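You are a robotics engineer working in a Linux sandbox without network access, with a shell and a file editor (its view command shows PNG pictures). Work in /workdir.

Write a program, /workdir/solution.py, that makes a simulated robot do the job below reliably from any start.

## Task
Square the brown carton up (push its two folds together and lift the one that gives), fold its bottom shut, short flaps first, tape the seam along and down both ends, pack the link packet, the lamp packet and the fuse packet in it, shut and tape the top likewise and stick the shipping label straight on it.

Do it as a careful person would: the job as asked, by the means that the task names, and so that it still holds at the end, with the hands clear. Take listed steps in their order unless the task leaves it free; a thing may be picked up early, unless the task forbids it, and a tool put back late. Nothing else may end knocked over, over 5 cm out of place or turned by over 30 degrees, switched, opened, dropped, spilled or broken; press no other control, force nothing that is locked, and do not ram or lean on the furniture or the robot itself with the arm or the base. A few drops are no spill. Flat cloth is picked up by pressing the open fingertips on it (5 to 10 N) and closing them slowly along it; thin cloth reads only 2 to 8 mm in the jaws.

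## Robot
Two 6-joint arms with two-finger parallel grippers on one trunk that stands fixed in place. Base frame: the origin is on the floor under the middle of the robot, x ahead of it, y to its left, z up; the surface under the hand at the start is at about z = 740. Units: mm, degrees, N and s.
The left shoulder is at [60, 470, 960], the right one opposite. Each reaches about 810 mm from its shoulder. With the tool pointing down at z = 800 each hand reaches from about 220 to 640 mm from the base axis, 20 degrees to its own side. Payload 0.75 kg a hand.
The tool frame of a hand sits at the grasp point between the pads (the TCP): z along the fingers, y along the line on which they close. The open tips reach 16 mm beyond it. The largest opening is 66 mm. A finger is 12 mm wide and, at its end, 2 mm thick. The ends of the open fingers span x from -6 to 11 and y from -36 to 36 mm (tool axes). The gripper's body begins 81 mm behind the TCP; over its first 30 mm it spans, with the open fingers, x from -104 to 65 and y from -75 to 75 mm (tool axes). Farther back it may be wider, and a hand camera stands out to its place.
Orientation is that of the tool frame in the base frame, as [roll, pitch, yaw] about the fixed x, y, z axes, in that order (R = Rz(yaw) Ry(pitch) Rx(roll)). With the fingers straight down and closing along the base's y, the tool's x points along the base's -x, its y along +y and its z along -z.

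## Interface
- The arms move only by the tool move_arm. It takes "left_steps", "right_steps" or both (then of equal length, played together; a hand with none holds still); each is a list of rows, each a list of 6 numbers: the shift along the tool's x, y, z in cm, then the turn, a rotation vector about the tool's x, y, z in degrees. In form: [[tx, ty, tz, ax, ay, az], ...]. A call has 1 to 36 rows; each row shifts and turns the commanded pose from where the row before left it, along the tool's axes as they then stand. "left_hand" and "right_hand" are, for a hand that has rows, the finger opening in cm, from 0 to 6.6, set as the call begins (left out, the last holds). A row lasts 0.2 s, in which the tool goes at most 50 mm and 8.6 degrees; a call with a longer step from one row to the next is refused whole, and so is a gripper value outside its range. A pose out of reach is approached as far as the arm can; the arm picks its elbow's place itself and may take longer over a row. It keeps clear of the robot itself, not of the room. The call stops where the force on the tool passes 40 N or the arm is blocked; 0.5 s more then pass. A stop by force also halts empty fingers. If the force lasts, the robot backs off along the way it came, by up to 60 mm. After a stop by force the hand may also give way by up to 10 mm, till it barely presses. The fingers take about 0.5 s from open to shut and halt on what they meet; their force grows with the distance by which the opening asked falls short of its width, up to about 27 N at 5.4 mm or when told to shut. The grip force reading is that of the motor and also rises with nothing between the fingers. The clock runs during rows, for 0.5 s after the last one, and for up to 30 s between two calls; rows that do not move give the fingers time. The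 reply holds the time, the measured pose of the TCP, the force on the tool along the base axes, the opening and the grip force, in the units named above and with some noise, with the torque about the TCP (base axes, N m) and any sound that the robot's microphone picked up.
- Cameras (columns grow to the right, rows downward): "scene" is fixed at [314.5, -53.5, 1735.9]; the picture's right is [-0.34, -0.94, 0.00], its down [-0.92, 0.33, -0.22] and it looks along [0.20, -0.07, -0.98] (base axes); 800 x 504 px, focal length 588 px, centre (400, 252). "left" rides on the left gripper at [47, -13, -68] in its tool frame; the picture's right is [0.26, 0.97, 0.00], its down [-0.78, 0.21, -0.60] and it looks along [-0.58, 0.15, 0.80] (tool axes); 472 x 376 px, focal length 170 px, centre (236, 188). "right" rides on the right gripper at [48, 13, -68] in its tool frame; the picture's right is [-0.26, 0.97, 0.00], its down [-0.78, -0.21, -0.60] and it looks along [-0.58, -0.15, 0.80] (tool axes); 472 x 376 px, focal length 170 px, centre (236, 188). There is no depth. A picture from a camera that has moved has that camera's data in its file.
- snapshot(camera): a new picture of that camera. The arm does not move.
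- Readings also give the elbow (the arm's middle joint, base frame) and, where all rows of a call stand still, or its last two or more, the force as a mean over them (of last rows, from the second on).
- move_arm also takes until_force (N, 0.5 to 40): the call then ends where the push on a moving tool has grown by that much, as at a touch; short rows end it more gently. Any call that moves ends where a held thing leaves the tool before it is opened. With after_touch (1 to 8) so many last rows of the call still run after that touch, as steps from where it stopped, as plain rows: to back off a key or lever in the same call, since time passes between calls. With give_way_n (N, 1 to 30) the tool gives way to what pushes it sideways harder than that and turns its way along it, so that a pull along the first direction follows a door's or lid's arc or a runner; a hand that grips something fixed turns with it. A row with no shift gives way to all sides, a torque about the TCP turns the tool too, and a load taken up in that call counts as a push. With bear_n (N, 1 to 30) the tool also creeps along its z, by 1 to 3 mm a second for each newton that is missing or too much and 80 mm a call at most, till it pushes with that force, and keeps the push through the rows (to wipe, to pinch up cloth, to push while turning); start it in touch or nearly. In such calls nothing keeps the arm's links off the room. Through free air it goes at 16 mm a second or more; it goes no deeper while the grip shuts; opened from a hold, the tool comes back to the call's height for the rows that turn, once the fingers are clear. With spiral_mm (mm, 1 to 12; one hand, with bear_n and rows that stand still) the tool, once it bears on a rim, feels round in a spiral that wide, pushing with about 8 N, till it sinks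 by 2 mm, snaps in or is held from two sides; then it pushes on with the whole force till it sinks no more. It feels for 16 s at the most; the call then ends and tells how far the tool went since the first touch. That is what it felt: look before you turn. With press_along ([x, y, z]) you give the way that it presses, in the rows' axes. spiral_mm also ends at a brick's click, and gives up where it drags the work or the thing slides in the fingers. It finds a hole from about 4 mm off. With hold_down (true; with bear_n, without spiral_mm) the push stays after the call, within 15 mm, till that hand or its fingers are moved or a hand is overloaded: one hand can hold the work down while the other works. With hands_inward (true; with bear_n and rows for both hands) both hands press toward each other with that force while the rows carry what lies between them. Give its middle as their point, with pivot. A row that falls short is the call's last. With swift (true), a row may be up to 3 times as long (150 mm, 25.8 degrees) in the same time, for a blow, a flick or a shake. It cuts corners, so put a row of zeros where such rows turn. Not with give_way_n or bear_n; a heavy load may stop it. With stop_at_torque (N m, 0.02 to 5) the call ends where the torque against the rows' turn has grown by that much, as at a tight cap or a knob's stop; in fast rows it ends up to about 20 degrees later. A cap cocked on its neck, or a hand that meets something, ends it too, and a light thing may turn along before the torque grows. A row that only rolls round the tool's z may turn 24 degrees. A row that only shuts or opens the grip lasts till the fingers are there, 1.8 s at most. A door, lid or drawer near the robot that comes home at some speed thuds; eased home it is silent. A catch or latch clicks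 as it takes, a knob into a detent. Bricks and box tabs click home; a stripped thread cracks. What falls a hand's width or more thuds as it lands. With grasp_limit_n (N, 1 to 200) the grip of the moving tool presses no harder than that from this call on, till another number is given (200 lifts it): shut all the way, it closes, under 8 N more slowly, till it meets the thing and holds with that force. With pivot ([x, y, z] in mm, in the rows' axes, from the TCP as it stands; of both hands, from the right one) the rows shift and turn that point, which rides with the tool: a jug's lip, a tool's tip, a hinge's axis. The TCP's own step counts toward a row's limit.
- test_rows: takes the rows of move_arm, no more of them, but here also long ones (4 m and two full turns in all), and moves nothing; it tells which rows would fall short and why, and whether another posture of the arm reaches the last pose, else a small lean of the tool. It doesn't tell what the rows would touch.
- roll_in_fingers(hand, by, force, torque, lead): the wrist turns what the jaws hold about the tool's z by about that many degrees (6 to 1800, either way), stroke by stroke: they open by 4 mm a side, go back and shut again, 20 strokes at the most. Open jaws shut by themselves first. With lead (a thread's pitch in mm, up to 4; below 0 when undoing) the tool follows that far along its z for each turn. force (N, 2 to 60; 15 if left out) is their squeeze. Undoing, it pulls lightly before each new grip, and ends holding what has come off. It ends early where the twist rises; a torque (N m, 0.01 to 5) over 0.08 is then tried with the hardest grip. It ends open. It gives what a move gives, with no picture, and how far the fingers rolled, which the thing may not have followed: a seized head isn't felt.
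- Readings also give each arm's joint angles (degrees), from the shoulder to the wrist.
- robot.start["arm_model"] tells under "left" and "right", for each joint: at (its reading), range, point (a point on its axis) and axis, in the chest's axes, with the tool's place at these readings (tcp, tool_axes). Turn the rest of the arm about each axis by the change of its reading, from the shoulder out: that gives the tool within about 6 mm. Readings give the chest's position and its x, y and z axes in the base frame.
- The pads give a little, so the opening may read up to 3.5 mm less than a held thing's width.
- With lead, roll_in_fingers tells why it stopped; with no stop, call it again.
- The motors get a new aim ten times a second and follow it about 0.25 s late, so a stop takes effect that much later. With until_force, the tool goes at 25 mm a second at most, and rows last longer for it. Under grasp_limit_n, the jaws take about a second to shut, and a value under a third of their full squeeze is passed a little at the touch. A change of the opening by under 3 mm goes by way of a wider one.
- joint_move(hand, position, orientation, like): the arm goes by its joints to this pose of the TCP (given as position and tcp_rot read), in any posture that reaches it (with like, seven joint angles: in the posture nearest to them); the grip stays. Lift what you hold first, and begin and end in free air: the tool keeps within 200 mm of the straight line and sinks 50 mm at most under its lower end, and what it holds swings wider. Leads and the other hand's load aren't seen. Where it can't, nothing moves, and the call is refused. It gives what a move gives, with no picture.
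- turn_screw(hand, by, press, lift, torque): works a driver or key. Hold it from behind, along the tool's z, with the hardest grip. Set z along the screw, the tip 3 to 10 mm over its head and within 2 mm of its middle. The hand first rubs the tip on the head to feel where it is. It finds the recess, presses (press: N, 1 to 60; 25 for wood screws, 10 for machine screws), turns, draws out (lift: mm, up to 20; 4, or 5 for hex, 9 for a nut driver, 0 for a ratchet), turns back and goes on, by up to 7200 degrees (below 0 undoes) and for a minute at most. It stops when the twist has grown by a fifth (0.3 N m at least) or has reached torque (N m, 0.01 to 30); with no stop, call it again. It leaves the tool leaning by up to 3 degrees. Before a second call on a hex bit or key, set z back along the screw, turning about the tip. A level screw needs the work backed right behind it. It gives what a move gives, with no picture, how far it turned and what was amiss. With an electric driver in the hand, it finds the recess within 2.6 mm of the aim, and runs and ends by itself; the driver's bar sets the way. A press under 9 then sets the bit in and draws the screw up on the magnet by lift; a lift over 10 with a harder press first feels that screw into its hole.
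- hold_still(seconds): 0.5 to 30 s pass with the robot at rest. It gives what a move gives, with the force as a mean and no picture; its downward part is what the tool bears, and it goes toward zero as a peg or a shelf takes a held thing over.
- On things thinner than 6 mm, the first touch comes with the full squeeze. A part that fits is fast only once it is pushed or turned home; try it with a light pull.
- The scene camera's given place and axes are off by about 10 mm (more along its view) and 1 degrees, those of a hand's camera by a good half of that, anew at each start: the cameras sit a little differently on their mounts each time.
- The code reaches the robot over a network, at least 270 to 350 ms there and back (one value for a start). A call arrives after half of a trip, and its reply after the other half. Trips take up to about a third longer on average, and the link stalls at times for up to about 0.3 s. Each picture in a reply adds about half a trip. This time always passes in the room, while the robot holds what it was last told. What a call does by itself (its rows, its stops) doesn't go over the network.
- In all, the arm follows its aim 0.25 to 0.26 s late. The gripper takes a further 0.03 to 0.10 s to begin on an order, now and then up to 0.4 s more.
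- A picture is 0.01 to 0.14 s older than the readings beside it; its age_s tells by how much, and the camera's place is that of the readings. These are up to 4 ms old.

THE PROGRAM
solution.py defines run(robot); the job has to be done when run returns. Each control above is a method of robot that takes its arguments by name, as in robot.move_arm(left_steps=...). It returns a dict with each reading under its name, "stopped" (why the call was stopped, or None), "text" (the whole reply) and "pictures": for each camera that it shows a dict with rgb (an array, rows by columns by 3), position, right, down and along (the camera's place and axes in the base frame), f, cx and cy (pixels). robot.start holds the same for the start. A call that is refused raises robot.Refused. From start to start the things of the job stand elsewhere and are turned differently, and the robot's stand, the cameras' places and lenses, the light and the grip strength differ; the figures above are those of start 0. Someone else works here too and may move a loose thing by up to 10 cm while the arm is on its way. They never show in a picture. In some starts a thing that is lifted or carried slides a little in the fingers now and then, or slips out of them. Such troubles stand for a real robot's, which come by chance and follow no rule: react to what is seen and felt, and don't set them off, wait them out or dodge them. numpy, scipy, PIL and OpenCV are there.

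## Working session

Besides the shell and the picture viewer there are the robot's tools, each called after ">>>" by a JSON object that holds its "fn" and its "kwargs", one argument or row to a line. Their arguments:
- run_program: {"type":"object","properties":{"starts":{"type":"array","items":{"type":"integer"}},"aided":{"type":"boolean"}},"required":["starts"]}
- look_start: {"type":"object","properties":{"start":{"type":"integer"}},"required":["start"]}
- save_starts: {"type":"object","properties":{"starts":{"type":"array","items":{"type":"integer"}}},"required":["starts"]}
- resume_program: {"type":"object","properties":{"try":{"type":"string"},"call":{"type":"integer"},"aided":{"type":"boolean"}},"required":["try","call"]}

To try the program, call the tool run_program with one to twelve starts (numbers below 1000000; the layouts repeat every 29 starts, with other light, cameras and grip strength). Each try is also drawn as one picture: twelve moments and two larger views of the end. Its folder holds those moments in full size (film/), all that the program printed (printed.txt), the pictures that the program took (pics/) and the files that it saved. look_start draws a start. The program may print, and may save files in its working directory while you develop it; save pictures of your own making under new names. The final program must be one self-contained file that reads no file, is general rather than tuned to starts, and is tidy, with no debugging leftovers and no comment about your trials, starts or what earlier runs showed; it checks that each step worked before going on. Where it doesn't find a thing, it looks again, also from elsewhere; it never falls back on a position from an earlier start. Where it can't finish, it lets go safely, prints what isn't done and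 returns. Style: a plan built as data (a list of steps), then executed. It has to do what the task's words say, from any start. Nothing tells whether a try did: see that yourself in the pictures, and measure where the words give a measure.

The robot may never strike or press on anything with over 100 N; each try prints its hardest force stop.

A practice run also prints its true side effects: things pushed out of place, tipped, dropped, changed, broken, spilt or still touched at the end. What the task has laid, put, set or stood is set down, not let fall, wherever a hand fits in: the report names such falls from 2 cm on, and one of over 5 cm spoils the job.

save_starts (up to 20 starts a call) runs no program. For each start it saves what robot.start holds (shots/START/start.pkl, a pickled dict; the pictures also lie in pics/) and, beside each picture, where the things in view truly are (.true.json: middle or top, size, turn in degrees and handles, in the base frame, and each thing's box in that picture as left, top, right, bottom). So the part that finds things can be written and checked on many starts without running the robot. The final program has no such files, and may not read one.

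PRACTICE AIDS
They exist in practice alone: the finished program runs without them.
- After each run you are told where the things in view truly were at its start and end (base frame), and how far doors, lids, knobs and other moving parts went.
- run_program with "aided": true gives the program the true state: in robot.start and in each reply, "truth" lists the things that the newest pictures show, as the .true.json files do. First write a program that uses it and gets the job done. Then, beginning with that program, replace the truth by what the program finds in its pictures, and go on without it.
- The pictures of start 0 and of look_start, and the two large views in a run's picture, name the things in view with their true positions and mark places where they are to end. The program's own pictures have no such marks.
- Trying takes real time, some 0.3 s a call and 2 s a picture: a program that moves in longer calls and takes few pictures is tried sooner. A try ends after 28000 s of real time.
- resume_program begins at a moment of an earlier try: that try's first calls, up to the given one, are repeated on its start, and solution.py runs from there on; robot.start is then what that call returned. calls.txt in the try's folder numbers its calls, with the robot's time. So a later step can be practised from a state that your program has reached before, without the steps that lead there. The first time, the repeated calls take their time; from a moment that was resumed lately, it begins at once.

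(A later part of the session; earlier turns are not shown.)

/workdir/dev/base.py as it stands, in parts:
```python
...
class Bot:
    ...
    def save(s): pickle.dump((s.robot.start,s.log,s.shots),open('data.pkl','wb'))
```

```bash
cd /workdir; ls runs/072_start247 runs/072_start251; cat runs/072_start247/printed.txt; echo ----; cat runs/072_start251/printed.txt; echo; tail -70 runs/072_start247/calls.txt | cut -c1-200; echo; ls runs/072_start247/pics | tail -30
```

```text
runs/072_start247:
calls.txt
film
film.png
pics
printed.txt
solution.py

runs/072_start251:
calls.txt
film
film.png
pics
printed.txt
solution.py
Trying to lay the packets aside: the lamp packet is not in the fingers.
Trying to shut and tape its bottom: the flaps have come open.
Trying to shut and tape its bottom: a move was stopped: stopped in row 3 (right hand): the force on the tool passed its limit at 53 N (the readings are from after the stop); the commanded pose is now the measured one.
Trying to shut and tape its bottom: the right wrist would have to flip.
Trying to shut and tape its bottom: the right wrist would have to flip.
Trying to shut and tape its bottom: the right wrist would have to flip.
Not done: shut and tape its bottom; turn it over; pack the link packet; pack the lamp packet; pack the fuse packet; shut and tape its top; lay the label on; press the label on and see that it is straight; see that the tape gun lies where it was; bring the hands clear.
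----
Trying to shut and tape its bottom: tape is missing on the right end.
Trying to shut and tape its bottom: a move was stopped: right hand out of reach, approached as far as the arm can: row 2 (row 2: the arm would meet the robot's body; short by 15.0 mm and 0.0 degrees).
Trying to shut and tape its bottom: cannot find the gun.
Trying to shut and tape its bottom: cannot find the gun.
Trying to shut and tape its bottom: cannot find the gun.
Not done: shut and tape its bottom; turn it over; pack the link packet; pack the lamp packet; pack the fuse packet; shut and tape its top; lay the label on; press the label on and see that it is straight; see that the tape gun lies where it was; bring the hands clear.

427 806.9 s snapshot
428 807.4 s snapshot
429 814.1 s move_arm
430 815.2 s move_arm
431 816.2 s move_arm
432 817.5 s move_arm
433 819.4 s move_arm
434 820.8 s hold_still
435 822.2 s move_arm
436 823.7 s move_arm
437 825.4 s move_arm
438 827.5 s move_arm
439 828.8 s move_arm
440 830.5 s move_arm
441 832.1 s joint_move
442 839.6 s move_arm
443 839.9 s snapshot
444 840.5 s snapshot
445 841.0 s snapshot
446 846.5 s move_arm
447 848.0 s joint_move
448 852.6 s move_arm
449 853.0 s snapshot
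450 853.6 s snapshot
451 854.2 s snapshot
452 859.6 s move_arm
453 861.1 s joint_move
454 865.6 s move_arm
455 865.9 s snapshot
456 866.5 s snapshot
457 867.0 s snapshot
458 873.8 s move_arm
459 874.9 s move_arm
460 875.9 s move_arm
461 877.1 s move_arm
462 879.0 s move_arm
463 880.4 s hold_still
464 881.8 s move_arm
465 883.3 s move_arm
466 885.0 s move_arm
467 887.0 s move_arm
468 889.1 s move_arm
469 896.9 s move_arm
470 897.2 s snapshot
471 897.8 s snapshot
472 898.3 s snapshot
473 903.9 s move_arm
474 905.5 s joint_move
475 910.0 s move_arm
476 910.4 s snapshot
477 911.0 s snapshot
478 911.5 s snapshot
479 916.6 s move_arm
480 918.1 s joint_move
481 923.0 s move_arm
482 923.3 s snapshot
483 923.9 s snapshot
484 924.5 s snapshot
485 931.5 s move_arm
486 932.6 s move_arm
487 933.7 s move_arm
488 934.9 s move_arm
489 936.8 s move_arm
490 938.2 s hold_still
491 939.6 s move_arm
492 941.1 s move_arm
493 942.8 s move_arm
494 944.8 s move_arm
495 946.9 s move_arm
496 954.9 s move_arm

480_scene.json
480_scene.png
481_left.json
481_left.png
482_right.json
482_right.png
486_scene.json
486_scene.png
487_left.json
487_left.png
488_right.json
488_right.png
501_scene.json
501_scene.png
502_left.json
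502_left.png
503_right.json
503_right.png
507_scene.json
507_scene.png
508_left.json
508_left.png
509_right.json
509_right.png
513_scene.json
513_scene.png
514_left.json
514_left.png
515_right.json
515_right.png
```

```bash
cd /workdir; cat src/j_tape.py
```

```text
# ---------------------------------------------------------------- taping

PIVOT, GUN_GRIP, GUN_HEAD = np.array([3.0, 0, 11]), np.array([-85.0, -17, 28]), 153 * X
# The roller's way in the rim's frame: x, z, the hand's lean, the way it pushes (0 is along x, 90 down), how hard,
# and how far the roller then yields toward the gun's back, as the handle cants between the pads.
OVER_THE_TOP = ((90, 85, 45, 0, 0, 0), (-40, 70, 40, 0, 0, 0), (-138, 40, 28, 0, 0, 0), (-138, 0, 18, 0, 0, 0))
UP_THE_FIRST_END = ((-128, -55, 9, 0, 0, 0), (-114, -55, 5, 0, 9.5, 32), (-114, -20, 9, 0, 9.5, 32),
                    (-114, 4, 12, 0, 9.5, 32), (-110, 13, 14, 30, 10, 31), (-100, 16, 15, 65, 11, 29),
                    (-86, 14, 15, 90, 13, 28))
ALONG_THE_SEAM = ((-50, 14, 26, 90, 13, 28), (101, 14, 33, 90, 12, 28), (123, 2, 40, 90, 0, 0),
                  (126, -6, 70, 180, 0, 0), (126, -11, 85, 180, 0, 0))
DOWN_THE_LAST_END = ((111, -29, 85, 180, 9.5, -25), (111, -14, 85, 180, 9.5, -25), (111, -60, 84, 180, 9.5, -25))
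OFF_THE_BLADE = ((116, -52, 65, 180, 3, -20), (170, -45, 45, 180, 0, -20), (220, 40, 35, 180, 0, -20))


def gun_in_hand(numbers):
    """The gun's pose in the tool, from its shifts along the tool's x and z and its turns about y and x."""
    across, along, swing, pry = numbers
    return pose(PIVOT + (across, 0, along), spin((pry, swing, 0)) @ np.column_stack([Z, Y, -X])) @ pose(-GUN_GRIP)


def raising(place, angle, tilt, up=0.0):
    """The tool on the gun's handle while that is raised by angle about the head; it swivels between the pads.

    A gun that lies plate up is taken with the hand turned round, and raised more steeply.
    """
    over = 180 in place[3:]
    grip = at(about(GUN_HEAD, Y * angle * (1 + over / 3)), GUN_GRIP + over * (34 * Y - 4 * Z))
    return on_table(*place[:3], up) @ tips_at(grip, tilted(tilt, 0, 180 * over), PIVOT)


def tape_seen(view, rim, points):
    """For each point in the rim's frame, whether the picture shows it more orange than the card to both sides."""
    across = np.outer((-10, 0, 10, -50, -42, -34, 34, 42, 50), Y)
    tone = sample(cv2.GaussianBlur(view.tone, (0, 0), 1.2), view.project(at(rim, np.array(points)[:, None] + across)))
    orange = tone[..., 0] - tone[..., 1]
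    card = np.median(orange[:, 3:], 1)
    return (np.median(orange[:, :3], 1) > card + 0.16) & (card > 0.65)


class Taping(Folding):
    """Taping the upper end with the gun in the right hand, while the left one holds the carton."""

    def gauge_gun(self, pry=0.0):
        """Look how the gun, canted by about pry, sits in the hand; gives how far it has swung past the fingers' line.

        The end of the handle may be so near the lens that it shows almost black.
        """
        view = self.look("right")
        view.blockers = []
        view.maps["red"] = np.maximum(view.shows("red"), (view.tone[..., 0] > 0.75) & (view.tone[..., 2] < -1.3))
        orange, red = view.shows("tape") + view.votes("tape card", None), view.votes("red", None)

        def parts(numbers):
            return placed(GUN, self.right.now @ gun_in_hand(numbers))

        def merit(numbers):
            handle, roll, _, plate = (view.cover([part]) > 0 for part in parts(numbers))
            return orange[roll & ~plate & ~handle].sum() + 0.3 * red[handle].sum()

        def fitted(guess):
            view.blockers = parts(guess)[3:]
            return fit([view], lambda p: parts(p)[:2], guess, (1, 3, 3, 1.5), "red tape card", None, (8, 5, 4))

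        share, numbers = fitted(max(((0, 5, swing, pry) for swing in range(-36, 36)), key=merit))
        if share < 0.4:
            guesses = itertools.product((-6, 0, 6), range(-25, 56, 10), range(-36, 36, 3), [pry])
            slid = fitted(climb(merit, max(guesses, key=merit), (3, 6, 3, 0)))
            if slid[0] > share + 0.15:
                share, numbers = slid
        if share < 0.12 or not self.has_gun():
            raise Trouble("the gun does not sit right in the hand")
        self.right.held = placed(GUN, gun_in_hand(numbers))
        self.roller = pose(at(gun_in_hand(numbers * (1, 1, 1, 0)), (143, -51, 29)), spin(Y * numbers[2]))
        return numbers[2]

    def has_gun(self):
        return 19 < self.right.opening < 28

    def see_gun(self):
        """Look where the gun lies. Its home is where it was first seen, or where someone else has moved it."""
        before = self.places.get("gun")
        self.find("gun", hands=("right",))
        if self.gun_home is None or before is not None and np.linalg.norm(self.places["gun"][:2] - before[:2]) > 25:
            self.gun_home = self.places["gun"][:3]

    def lay_gun_flat(self):
        """If the gun has come to stand on its edge, take it by the handle and lean it over onto its plate."""
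        def leaning(yaw, most):
            T = lying_gun(self.places["gun"])
            tool = tips_at(at(T, GUN_GRIP) - 8 * Z, tilted(0, self.places["gun"][2] + yaw))
            foot, axis = np.r_[at(T, (35, 5, 6))[:2], TABLE], np.cross(T[:3, 2], Z)
            arc = [about(foot, axis * angle) @ tool for angle in np.linspace(0, most, 6)]
            return [shifted(tool, 90 * Z), *arc, arc[-1] @ pose(-70 * Z)]

        for _ in range(3):
            if "gun" not in self.places:
                self.see_gun()
            if 90 not in abs(self.places["gun"][3:]):
                return
            way = max(itertools.starmap(leaning, itertools.product((0, 180), (52, 40))),
                      key=lambda way: min(15, self.right.room_on(way, self.things("gun"))))
            self.reach(right=way, right_hand=6.6)
            self.move(right=way[1], speed=80)
            self.settle("right")
            self.grip(6, 200, right=0)
            del self.places["gun"]
            self.move(right=way[2:-1])
            self.grip(right=56)
            self.move(right=[way[-1], shifted(way[0], 50 * Z)], speed=80)
            self.grip(right=66)
        raise Trouble("the gun stands on its edge")

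    def raise_gun(self):
        """Raise the gun by its handle; gives whether it is in the hand."""
        def way():
            return [raising(self.places["gun"], *stop) for stop in (
                (0, 0, 75), (0, 0), (12, 0), (25, 0), (40, 5), (55, 14), (55, 20, 50))]

        if "gun" in self.places:
            self.reach(right=shifted(way()[0], 50 * Z), right_hand=6.6)
        self.see_gun()
        self.lay_gun_flat()
        self.reach(right=way())
        self.move(right=way()[1], right_hand=5, speed=80)
        self.settle("right")
        self.grip(6, 200, right=0)
        if self.has_gun():
            lift, self.taken["right"] = way()[2:], ("gun", self.places.pop("gun"))
            self.right.held = placed(GUN, gun_in_hand((0, 5, 0, 0)))
            self.move(right=lift, speed=90)
        if self.has_gun():
            return True
        self.leave_gun()
        return False

    def leave_gun(self):
        self.let_go("right", 50)
        self.move(right=raised(self.right.aimed, max(140, self.right.aimed[2, 3] - TABLE)), right_hand=6.6)
        with contextlib.suppress(Trouble):
            self.see_gun()

    def take_gun(self):
        """Raise the gun, and tilt the hand till the gun's weight has swung it in line with the fingers.

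        For a carton that stands farther off, it is to swing a little beyond, which brings the wrist nearer.
        """
        def aloft(tilt):
            return tips_at((535, self.taken["right"][1][1], TABLE + 300), tilted(tilt, 0))

        if not any(self.raise_gun() for _ in range(3)):
            raise Trouble("the gun does not stay in the fingers")
        tilt, wanted = 22, np.interp(self.carton[0], (355, 420), (-2, 10))
        if gap(self.right.aimed, aloft(tilt))[1] > 60:
            self.reach(right=aloft(tilt), carrying=True)
        for _ in range(4):
            self.move(right=aloft(tilt), rest=2)
            try:
                swing = self.gauge_gun()
            except Trouble:
                if not self.has_gun():
                    raise
                swing = -22
            if swing > wanted - 4:
                break
            tilt = min(62, tilt - swing + wanted)
        self.move(right=aloft(min(tilt, 22)))

    def put_gun_back(self):
        """Lay the gun down head first where it was found, unless it slips out of the hand before."""
        place, tilt = self.gun_home - 5 * X, 26 + spin_of(self.roller)[1]
        self.right.spot = TIP
        way = [raising(place, *stop) for stop in ((64, tilt, 45), (64, tilt, -2), (56, 12, -2), (45, 0, -2),
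                                                  (35, 0, -2), (25, 0, -2), (15, 0, -2), (7, 0, -2), (0, 0, -2))]
        try:
            if self.has_gun():
                self.reach(right=way, carrying=True)
                self.move(right=way, speed=80, rest=1, carrying=True)
        except Trouble:
            self.wait()
            if self.has_gun():
                raise
        self.leave_gun()

    def tidy_gun(self):
        """Put the gun back once more if it has slipped and come to lie elsewhere."""
        if self.gun_home is None:
            return
        for _ in range(3):
            self.lay_gun_flat()
            if np.max(np.divide(gap(lying_gun(self.places["gun"]), lying_gun(self.gun_home)), (38, 24))) < 1:
                return
            self.take_gun()
            self.put_gun_back()
        raise Trouble("the gun does not come to lie where it was")

    def roller_poses(self, stops, offset=(0, 0, 0)):
        """Tool poses for the roller's stops; the gun leans more where the arm cannot hold it so steep."""
        def tool(x, z, lean, cant):
            roller = pose(np.add((x, 0, z), offset), spin(Y * lean) @ tilted(0, 90))
            return self.rim @ roller @ inv(shifted(self.roller, cant * Y))

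        def reachable(x, z, lean, cant):
            leans = (a for a in range(lean, lean + 14) if self.right.postures(tool(x, z, a - 0.7, cant)))
            return tool(x, z, next(leans, lean), cant)

        return [reachable(*stop[:3], stop[5]) for stop in stops]

    def roll(self, stops, offset=(0, 0, 0), speed=35.0):
        """Take the roller through its stops while the left hand bears against it; gives how far off it ends."""
        pushes = np.array([self.bear(spin(Y * way) @ X, force) for *_, way, force, _ in stops])
        self.move(right=self.roller_poses(stops, offset), speed=speed, rest=1,
                  push={"right": pushes, "left": HOLD - pushes[0] * (0.65, 0.65, 0)})
        return self.right.lag(self.right.spot) @ self.rim[:3, :3]

    def press_on(self, stop):
        """Press the roller on an end wall; gives the offset of its way at which it bears with the whole force."""
        offset, inward = np.zeros(3), spin(Y * stop[3]) @ X
        for _ in range(3):
            miss = self.roll([stop], offset)
            offset = offset + inward * max(miss @ inward, -3) - Y * 0.6 * (miss + offset)
            if miss @ inward < 7:
                break
        return offset + inward * 3 * self.strips[self.upper_end]

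    def cant(self):
        """How far the roller has yielded, judged by how far the handle pries the jaws open."""
        return np.interp(self.right.opening, (22.1, 22.5, 22.9, 24.2, 27), (13, 21.5, 26, 32, 41))

    def hold_aside(self):
        """Lift the left fingers and set them down by the near hinge, out of the gun's way."""
        self.move(push={"left": 0 * Z}, rest=1)
        self.move(left=[raised(self.left.aimed, self.rim[2, 3] - TABLE + 24), self.holding(90, 20, 15)], speed=70)
        with contextlib.suppress(Trouble):
            self.locate("right", skew=0)
        self.move(left=self.holding(90, 20, 15))
        self.hold_flaps(20)

    def tape_first_end(self):
        """Roll up the left end and over its edge; a roller that hangs back at the edge is taken over it higher."""
        offset, (x, *_, cant) = self.press_on(UP_THE_FIRST_END[1]), UP_THE_FIRST_END[-1]
        offset = offset - X * 1.5 * max(0, self.cant() - 32)
        for first in (2, 4, 4):
            if x + (offset + self.roll(UP_THE_FIRST_END[first:], offset, 25))[0] + cant - self.cant() > -97:
                return
            offset = offset + (2, 0, 6)
        raise Trouble("the roller does not get over the edge")

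    def tape_seam(self):
        self.hold_aside()
        if at(inv(self.rim) @ self.right.now, self.right.spot)[0] - self.cant() < -104:
            raise Trouble("the carton has slid from under the roller")
        with contextlib.suppress(Trouble):
            self.gauge_gun(-7)
        self.roll(ALONG_THE_SEAM)

    def tape_last_end(self):
        """Meet the right end well below its edge, roll up to that and then down, and pull the tape over the blade."""
        offset = self.press_on(DOWN_THE_LAST_END[0])
        self.roll(DOWN_THE_LAST_END[1:], offset + Z * (self.cant() - 20), 22)
        self.roll(OFF_THE_BLADE, speed=90)

    def tear_tape(self):
        """Take the gun away while the carton is held down, or the tape would drag that along."""
        self.move(push={"right": 0 * Z})
        if self.left.push[2] > HOLD[2] / 2:
            self.hold_aside()
        x = at(inv(self.rim) @ self.right.now, self.right.spot)[0]
        self.move(right=self.roller_poses(OVER_THE_TOP[:4 if x < -75 else 1 if x < 60 else 0][::-1] + OFF_THE_BLADE[-1:]))

    def lay_tape(self):
        """One strip: up the left end, along the seam and down the right end."""
        self.reach(right=self.roller_poses(OVER_THE_TOP, 20 * Y)
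                   + self.roller_poses(UP_THE_FIRST_END + ALONG_THE_SEAM + DOWN_THE_LAST_END))
        self.gauge_gun()
        self.move(right=self.roller_poses(OVER_THE_TOP, 20 * Y) + self.roller_poses(UP_THE_FIRST_END[:1]), speed=110)
        self.gauge_gun()
        self.right.spot = self.roller[:3, 3]
        self.roll(UP_THE_FIRST_END[:1])
        self.settle("right")
        try:
            self.tape_first_end()
            self.tape_seam()
            self.tape_last_end()
        except Trouble:
            self.tear_tape()
            raise
        self.strips[self.upper_end] += 1
        self.withdraw("left")

    def check_tape(self):
        """Each hand looks at its end wall; the seam may show in any picture."""
        self.reach(**{name: self.rim @ tips_at((side * 190, 0, 10), tilted(48, 90 + 90 * side))
                      for name, side in SIDE.items()}, left_hand=6.6, right_hand=6.6)
        self.locate(*HANDS, flaps=12)
        if min(self.flap(NEAR), self.flap(FAR)) < 72:
            raise Trouble("the flaps have come open")
        self.carton[FLAPS[self.upper_end]] = 90
        views, depths = self.views(*HANDS), (11, 26, 46)[:3 if self.strips[self.upper_end] < 2 else 2]
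        for view in views[1:]:
            if not tape_seen(view, self.rim, [(SIDE[view.name] * (LONG / 2 + CARD), 0, -d) for d in depths]).all():
                raise Trouble(f"tape is missing on the {view.name} end")
        seam = np.linspace((-90, 0, CARD), (90, 0, CARD), 10)
        seen = np.any([tape_seen(view, self.rim, seam) for view in views], 0)
        if not seen.all():
            self.park()
            if not (seen | tape_seen(self.look("scene"), self.rim, seam)).all():
                raise Trouble("tape is missing along the seam")
```

View /workdir/runs/072_start247/film.png

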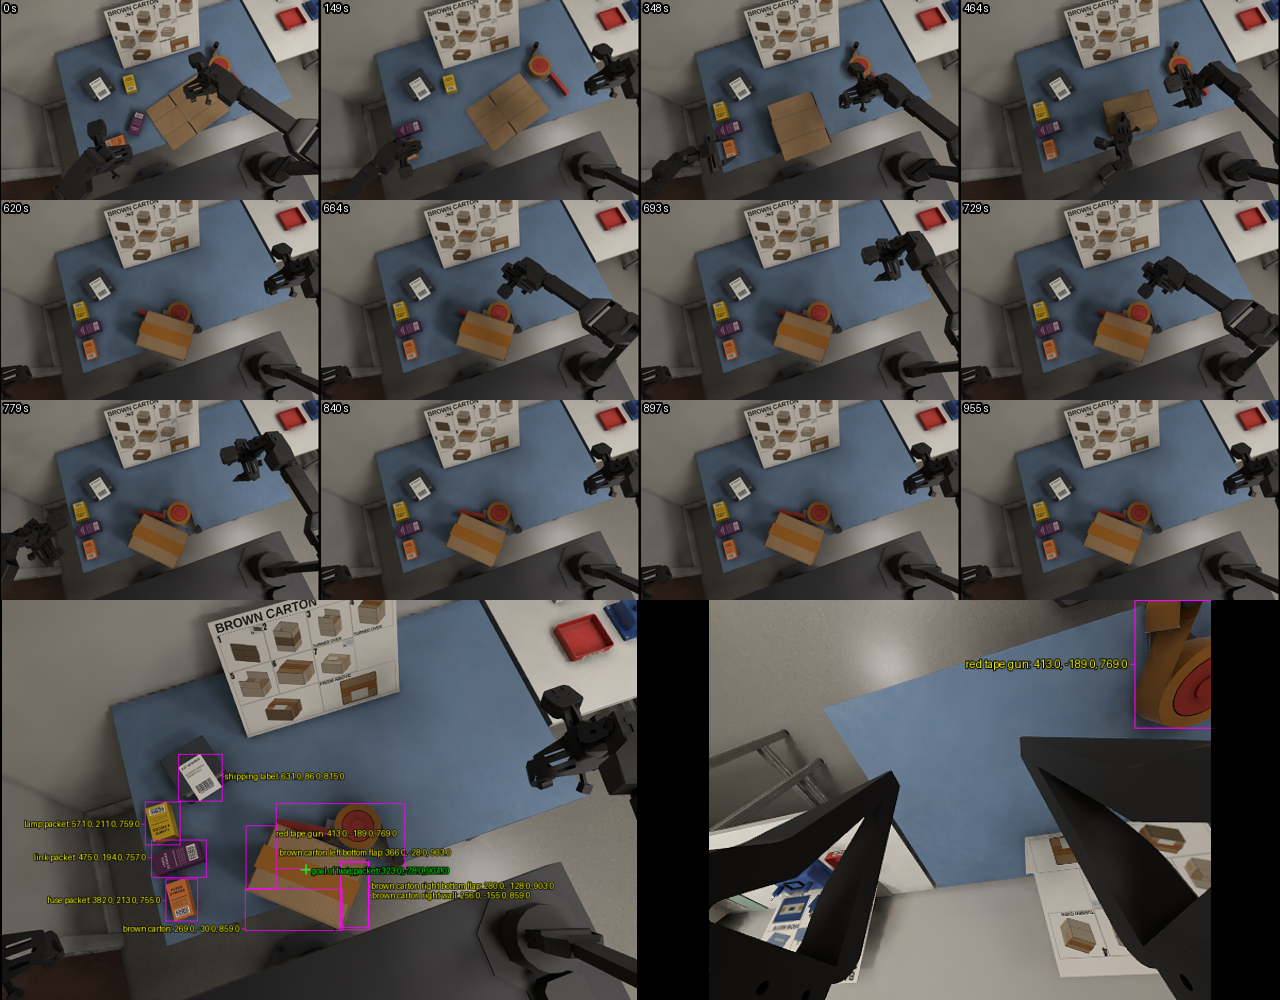

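View /workdir/runs/072_start251/film.png

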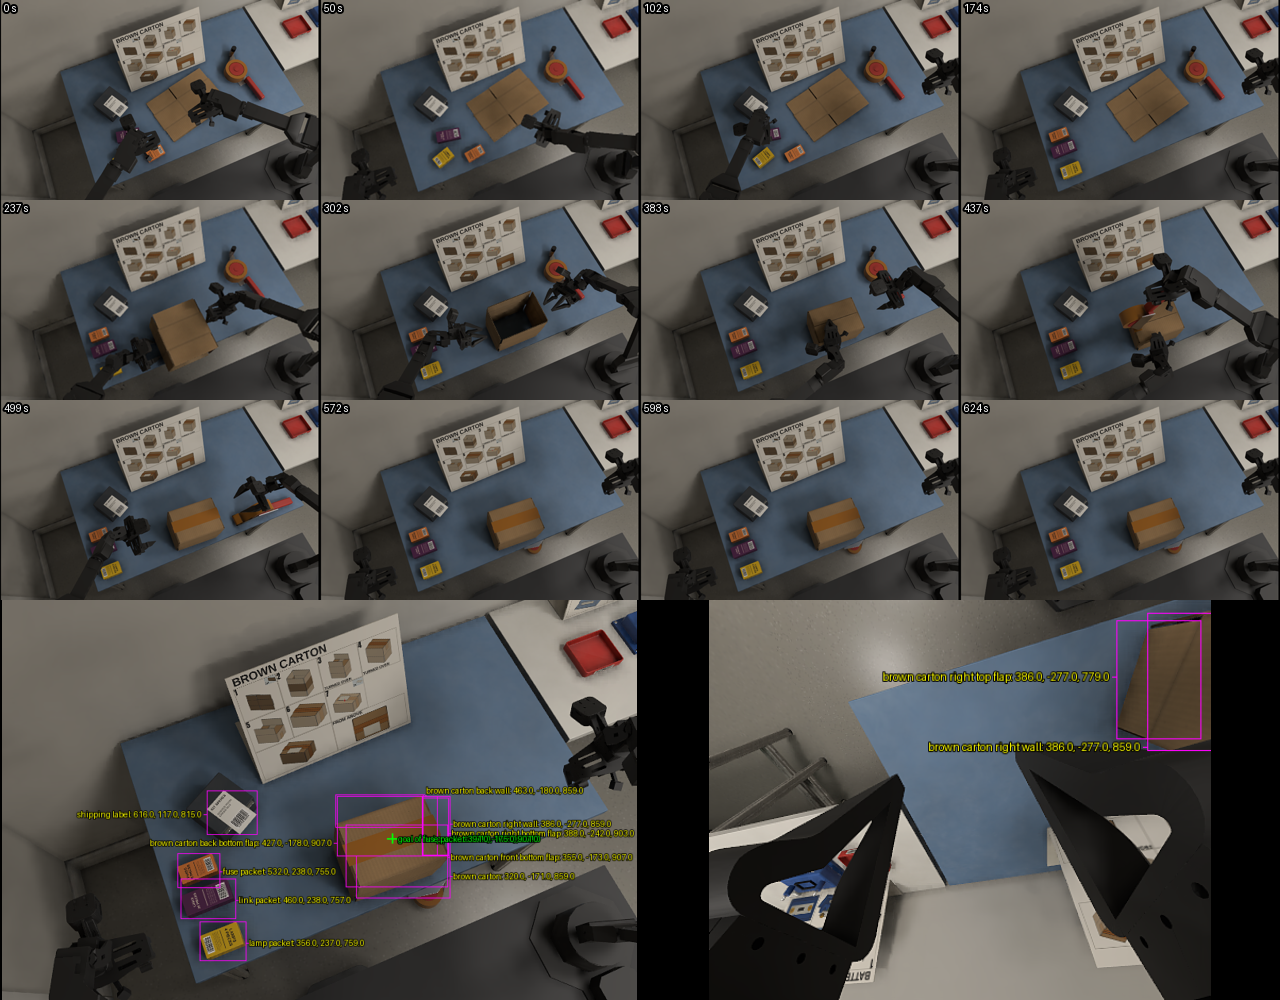

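```bash
cd /workdir; for s in 247 251; do ls runs/072_start$s/pics/*.png | xargs -n1 basename | tr '\n' ' '; echo; echo; done; ls src; cat src/m_*.py 2>/dev/null | head -150
```

```text
000_left.png 000_right.png 000_scene.png 005_scene.png 006_left.png 007_right.png 010_left.png 012_left.png 015_left.png 018_left.png 021_left.png 023_left.png 027_right.png 030_right.png 033_right.png 036_right.png 039_right.png 041_right.png 044_scene.png 045_left.png 046_right.png 048_scene.png 049_left.png 050_right.png 053_scene.png 054_left.png 068_scene.png 069_left.png 070_right.png 073_scene.png 074_left.png 088_scene.png 089_left.png 090_right.png 093_scene.png 094_right.png 107_scene.png 108_left.png 109_right.png 111_scene.png 112_right.png 125_scene.png 126_left.png 127_right.png 129_scene.png 130_left.png 142_scene.png 143_left.png 144_right.png 145_scene.png 146_left.png 147_right.png 148_scene.png 149_left.png 150_right.png 152_scene.png 161_scene.png 162_left.png 163_right.png 165_scene.png 166_left.png 167_right.png 177_scene.png 178_left.png 179_right.png 181_scene.png 182_left.png 183_right.png 194_scene.png 195_left.png 196_right.png 197_scene.png 198_left.png 199_right.png 204_scene.png 205_left.png 206_right.png 216_scene.png 217_left.png 218_right.png 225_scene.png 226_left.png 247_scene.png 248_left.png 263_scene.png 264_right.png 268_scene.png 269_right.png 275_right.png 277_right.png 280_right.png 283_right.png 290_scene.png 291_right.png 298_right.png 313_scene.png 314_right.png 317_scene.png 318_right.png 320_scene.png 321_right.png 323_scene.png 324_right.png 329_scene.png 330_left.png 331_right.png 333_scene.png 334_left.png 335_right.png 337_scene.png 338_left.png 339_right.png 347_scene.png 348_right.png 350_scene.png 351_right.png 353_scene.png 354_right.png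 356_scene.png 357_right.png 359_scene.png 360_right.png 362_scene.png 363_right.png 365_scene.png 366_right.png 368_scene.png 369_right.png 375_scene.png 376_right.png 378_scene.png 379_right.png 381_scene.png 382_right.png 384_scene.png 385_right.png 387_scene.png 388_right.png 390_scene.png 391_right.png 393_scene.png 394_right.png 396_scene.png 397_right.png 403_scene.png 404_right.png 406_scene.png 407_right.png 409_scene.png 410_right.png 412_scene.png 413_right.png 415_scene.png 416_right.png 418_scene.png 419_right.png 421_scene.png 422_right.png 424_scene.png 425_right.png 437_scene.png 438_left.png 439_right.png 441_scene.png 442_left.png 443_right.png 445_scene.png 446_left.png 447_right.png 451_scene.png 452_left.png 453_right.png 457_scene.png 458_left.png 459_right.png 474_scene.png 475_left.png 476_right.png 480_scene.png 481_left.png 482_right.png 486_scene.png 487_left.png 488_right.png 501_scene.png 502_left.png 503_right.png 507_scene.png 508_left.png 509_right.png 513_scene.png 514_left.png 515_right.png 

000_left.png 000_right.png 000_scene.png 005_scene.png 006_left.png 007_right.png 010_left.png 012_left.png 015_left.png 018_left.png 021_left.png 023_left.png 027_right.png 030_right.png 033_right.png 036_right.png 039_right.png 041_right.png 044_scene.png 045_left.png 046_right.png 048_scene.png 049_left.png 050_right.png 053_scene.png 054_left.png 067_scene.png 068_left.png 069_right.png 071_scene.png 072_left.png 084_scene.png 085_left.png 086_right.png 088_scene.png 089_left.png 101_scene.png 102_left.png 103_right.png 104_scene.png 105_left.png 106_right.png 107_scene.png 108_left.png 109_right.png 111_scene.png 120_scene.png 121_left.png 122_right.png 124_scene.png 125_left.png 126_right.png 141_scene.png 142_left.png 143_right.png 145_scene.png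 146_left.png 147_right.png 158_scene.png 159_left.png 160_right.png 161_scene.png 162_left.png 163_right.png 168_scene.png 169_left.png 170_right.png 180_scene.png 181_left.png 182_right.png 188_scene.png 189_left.png 212_scene.png 213_left.png 227_scene.png 228_right.png 232_scene.png 233_right.png 239_right.png 241_right.png 245_right.png 247_right.png 256_scene.png 257_right.png 264_right.png 279_scene.png 280_right.png 286_scene.png 287_left.png 288_right.png 289_scene.png 290_left.png 291_right.png 318_scene.png 319_right.png 322_scene.png 323_right.png 325_scene.png 326_right.png 328_scene.png 329_right.png 337_scene.png 338_right.png 340_scene.png 341_right.png 343_scene.png 344_right.png 346_scene.png 347_right.png 355_scene.png 356_right.png 358_scene.png 359_right.png 361_scene.png 362_right.png 364_scene.png 365_right.png 

a_geometry.py
b_arms.py
c_vision.py
d_things.py
e_calibrate.py
f_bench.py
g_carton.py
h_packets.py
i_flaps.py
j_tape.py
k_label.py
z_job.py
```

```bash
cd /workdir; python - <<'E'
from PIL import Image, ImageDraw
def sheet(run,names,out):
    W,H=480,330
    im=Image.new('RGB',(W*4,H*((len(names)+3)//4)))
    for i,n in enumerate(names):
        p=Image.open(f'runs/{run}/pics/{n}.png').convert('RGB').resize((W,H))
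        ImageDraw.Draw(p).text((4,4),n,fill='yellow')
        im.paste(p,((i%4)*W,(i//4)*H))
    im.save(out)
sheet('072_start247',['275_right','277_right','283_right','290_scene','291_right','298_right','313_scene','314_right','317_scene','318_right','323_scene','329_scene'],'tmp/s247.png')
sheet('072_start251',['239_right','241_right','247_right','256_scene','257_right','264_right','279_scene','280_right','286_scene','288_right','291_right','318_scene'],'tmp/s251.png')
E
sed -n 255,305p runs/072_start247/calls.txt | tr '\n' ';'; echo; sed -n 225,310p runs/072_start251/calls.txt | tr '\n' ';'; cat src/z_job.py
```

```text
255 502.9 s move_arm;256 505.0 s move_arm;257 510.7 s move_arm;258 513.6 s move_arm;259 515.9 s move_arm;260 516.3 s snapshot;261 516.9 s snapshot;262 518.3 s move_arm;263 519.4 s move_arm;264 520.5 s move_arm;265 522.3 s move_arm;266 524.4 s move_arm;267 525.4 s move_arm;268 525.8 s snapshot;269 534.1 s move_arm;270 542.2 s move_arm;271 543.3 s move_arm;272 545.2 s move_arm;273 549.4 s move_arm;274 553.5 s move_arm;275 556.2 s move_arm;276 558.4 s move_arm;277 559.6 s move_arm;278 562.2 s move_arm;279 563.6 s hold_still;280 565.1 s move_arm;281 566.6 s move_arm;282 567.0 s snapshot;283 567.5 s snapshot;284 569.2 s joint_move;285 572.5 s move_arm;286 572.8 s snapshot;287 573.3 s snapshot;288 577.0 s move_arm;289 577.3 s snapshot;290 577.9 s snapshot;291 580.9 s move_arm;292 581.2 s snapshot;293 581.8 s snapshot;294 583.5 s joint_move;295 586.8 s move_arm;296 588.3 s joint_move;297 591.1 s move_arm;298 591.5 s snapshot;299 592.0 s snapshot;300 592.6 s snapshot;301 597.9 s move_arm;302 598.2 s snapshot;303 598.8 s snapshot;304 599.3 s snapshot;305 603.8 s move_arm;
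225 434.0 s move_arm;226 436.2 s move_arm;227 436.6 s snapshot;228 437.1 s snapshot;229 438.6 s move_arm;230 439.8 s move_arm;231 440.8 s move_arm;232 442.7 s move_arm;233 444.7 s move_arm;234 445.8 s move_arm;235 446.1 s snapshot;236 454.5 s move_arm;237 457.3 s move_arm;238 463.8 s move_arm;239 465.7 s move_arm;240 467.1 s move_arm;241 468.6 s move_arm;242 472.2 s move_arm;243 476.3 s move_arm;244 478.9 s move_arm;245 481.0 s move_arm;246 482.3 s move_arm;247 483.7 s move_arm;248 485.3 s move_arm;249 485.6 s snapshot;250 486.2 s snapshot;251 487.9 s joint_move;252 489.0 s joint_move;253 492.3 s move_arm;254 493.8 s joint_move;255 496.6 s move_arm;256 497.0 s snapshot;257 497.5 s snapshot;258 498.1 s snapshot;259 498.8 s snapshot;260 499.4 s snapshot;261 499.9 s snapshot;262 501.4 s hold_still;263 502.9 s move_arm;264 504.4 s move_arm;265 505.4 s move_arm;266 507.5 s move_arm;267 509.5 s move_arm;268 513.5 s move_arm;269 516.4 s move_arm;270 518.6 s move_arm;271 519.6 s move_arm;272 521.7 s move_arm;273 524.6 s move_arm;274 526.7 s move_arm;275 528.4 s move_arm;276 529.8 s hold_still;277 531.2 s move_arm;278 532.7 s move_arm;279 533.8 s move_arm;280 535.8 s move_arm;281 536.9 s move_arm;282 537.9 s move_arm;283 539.0 s move_arm;284 540.0 s move_arm;285 545.1 s move_arm;286 545.4 s snapshot;287 546.0 s snapshot;288 547.6 s joint_move;289 549.7 s move_arm;290 550.0 s snapshot;291 550.6 s snapshot;292 554.2 s move_arm;293 554.5 s snapshot;294 555.1 s snapshot;295 558.1 s move_arm;296 558.4 s snapshot;297 559.0 s snapshot;298 560.9 s hold_still;299 562.4 s move_arm;300 563.8 s move_arm;301 564.9 s move_arm;302 566.9 s move_arm;303 569.0 s move_arm;304 572.0 s move_arm;305 572.4 s snapshot;306 572.9 s snapshot;307 575.6 s move_arm;308 575.9 s snapshot;309 576.5 s snapshot;310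 580.1 s move_arm;# ---------------------------------------------------------------- the job

class Job(Packing, Taping, Labelling):
    def __init__(self, robot):
        super().__init__(robot)
        self.stations, self.squeezes, self.labelled = {}, 0, False
        self.gun_home = None
        self.packed, self.roller, self.strips = [], np.eye(4), collections.Counter()

    def recover(self, for_good=False):
        """After a mishap: put down what is held and bring the hands clear. The label is kept for another try."""
        self.wait()
        for hand, arm in self.arms.items():
            name = self.taken.get(hand, [None])[0]
            if name == "gun" and arm.opening < 12 or name in PACKETS and not self.has_packet(hand):
                self.let_go(hand, arm.opening + 30)
            elif not name and self.carton is not None and arm.push[2] > HOLD[2] / 2:
                self.grip(**{hand: arm.opening + 20})
        if self.left.push[2] < HOLD[2] / 2 and self.creased:
            self.let_flaps_spring()
        self.withdraw(*HANDS)
        for hand, (name, place) in list(self.taken.items()):
            if name in PACKETS:
                self.set_packet(name, hand, place)
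            elif name == "gun":
                self.put_gun_back()
            elif for_good:
                self.put_label_back()
        self.park()


# A step's actions, each with its arguments, are begun again from the first one if any of them fails.
Step = collections.namedtuple("Step", "what actions tries", defaults=(4,))
SHUT_AND_TAPE = [(Job.fold_shorts,), (Job.fold_far,), (Job.fold_near,), (Job.take_gun,), (Job.lay_tape,),
                 (Job.put_gun_back,), (Job.check_tape,)]
PLAN = [
    Step("look the table over", [(Job.survey,), (Job.choose_stations,)]),
    Step("lay the packets aside", [(Job.make_room,)]),
    Step("square the carton up", [(Job.square,)], tries=6),
    Step("shut and tape its bottom", [(Job.tidy_gun,), (Job.stand, "bottom", -90), *SHUT_AND_TAPE], tries=5),
    Step("turn it over", [(Job.tidy_gun,), (Job.stand, "packing", 90)]),
    *(Step(f"pack the {name} packet", [(Job.stand, "packing", 90), (Job.pack, name)]) for name in PACKETS),
    Step("shut and tape its top", [(Job.tidy_gun,), (Job.stand, "top", 90), *SHUT_AND_TAPE], tries=5),
    Step("lay the label on", [(Job.lay_label,)]),
    Step("press the label on and see that it is straight", [(Job.press_label,), (Job.check_label,)], tries=2),
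    Step("see that the tape gun lies where it was", [(Job.tidy_gun,)], tries=2),
    Step("bring the hands clear", [(Job.park,)]),
]


def attempt(job, step):
    """Try a step till it has worked; gives whether it has."""
    mishaps = (Trouble, job.robot.Refused, ArithmeticError, LookupError, ValueError)
    for tried in range(1, step.tries + 1):
        try:
            for action, *arguments in step.actions:
                action(job, *arguments)
            return True
        except mishaps as error:
            print(f"Trying to {step.what}: {error}.")
        for _ in range(2):
            with contextlib.suppress(*mishaps):
                job.recover(for_good=tried == step.tries)
                break
    return False


def run(robot):
    job = Job(robot)
    for done, step in enumerate(PLAN):
        if not attempt(job, step):
            print("Not done: " + "; ".join(rest.what for rest in PLAN[done:]) + ".")
            return
    print("The carton is packed, taped and labelled.")
```

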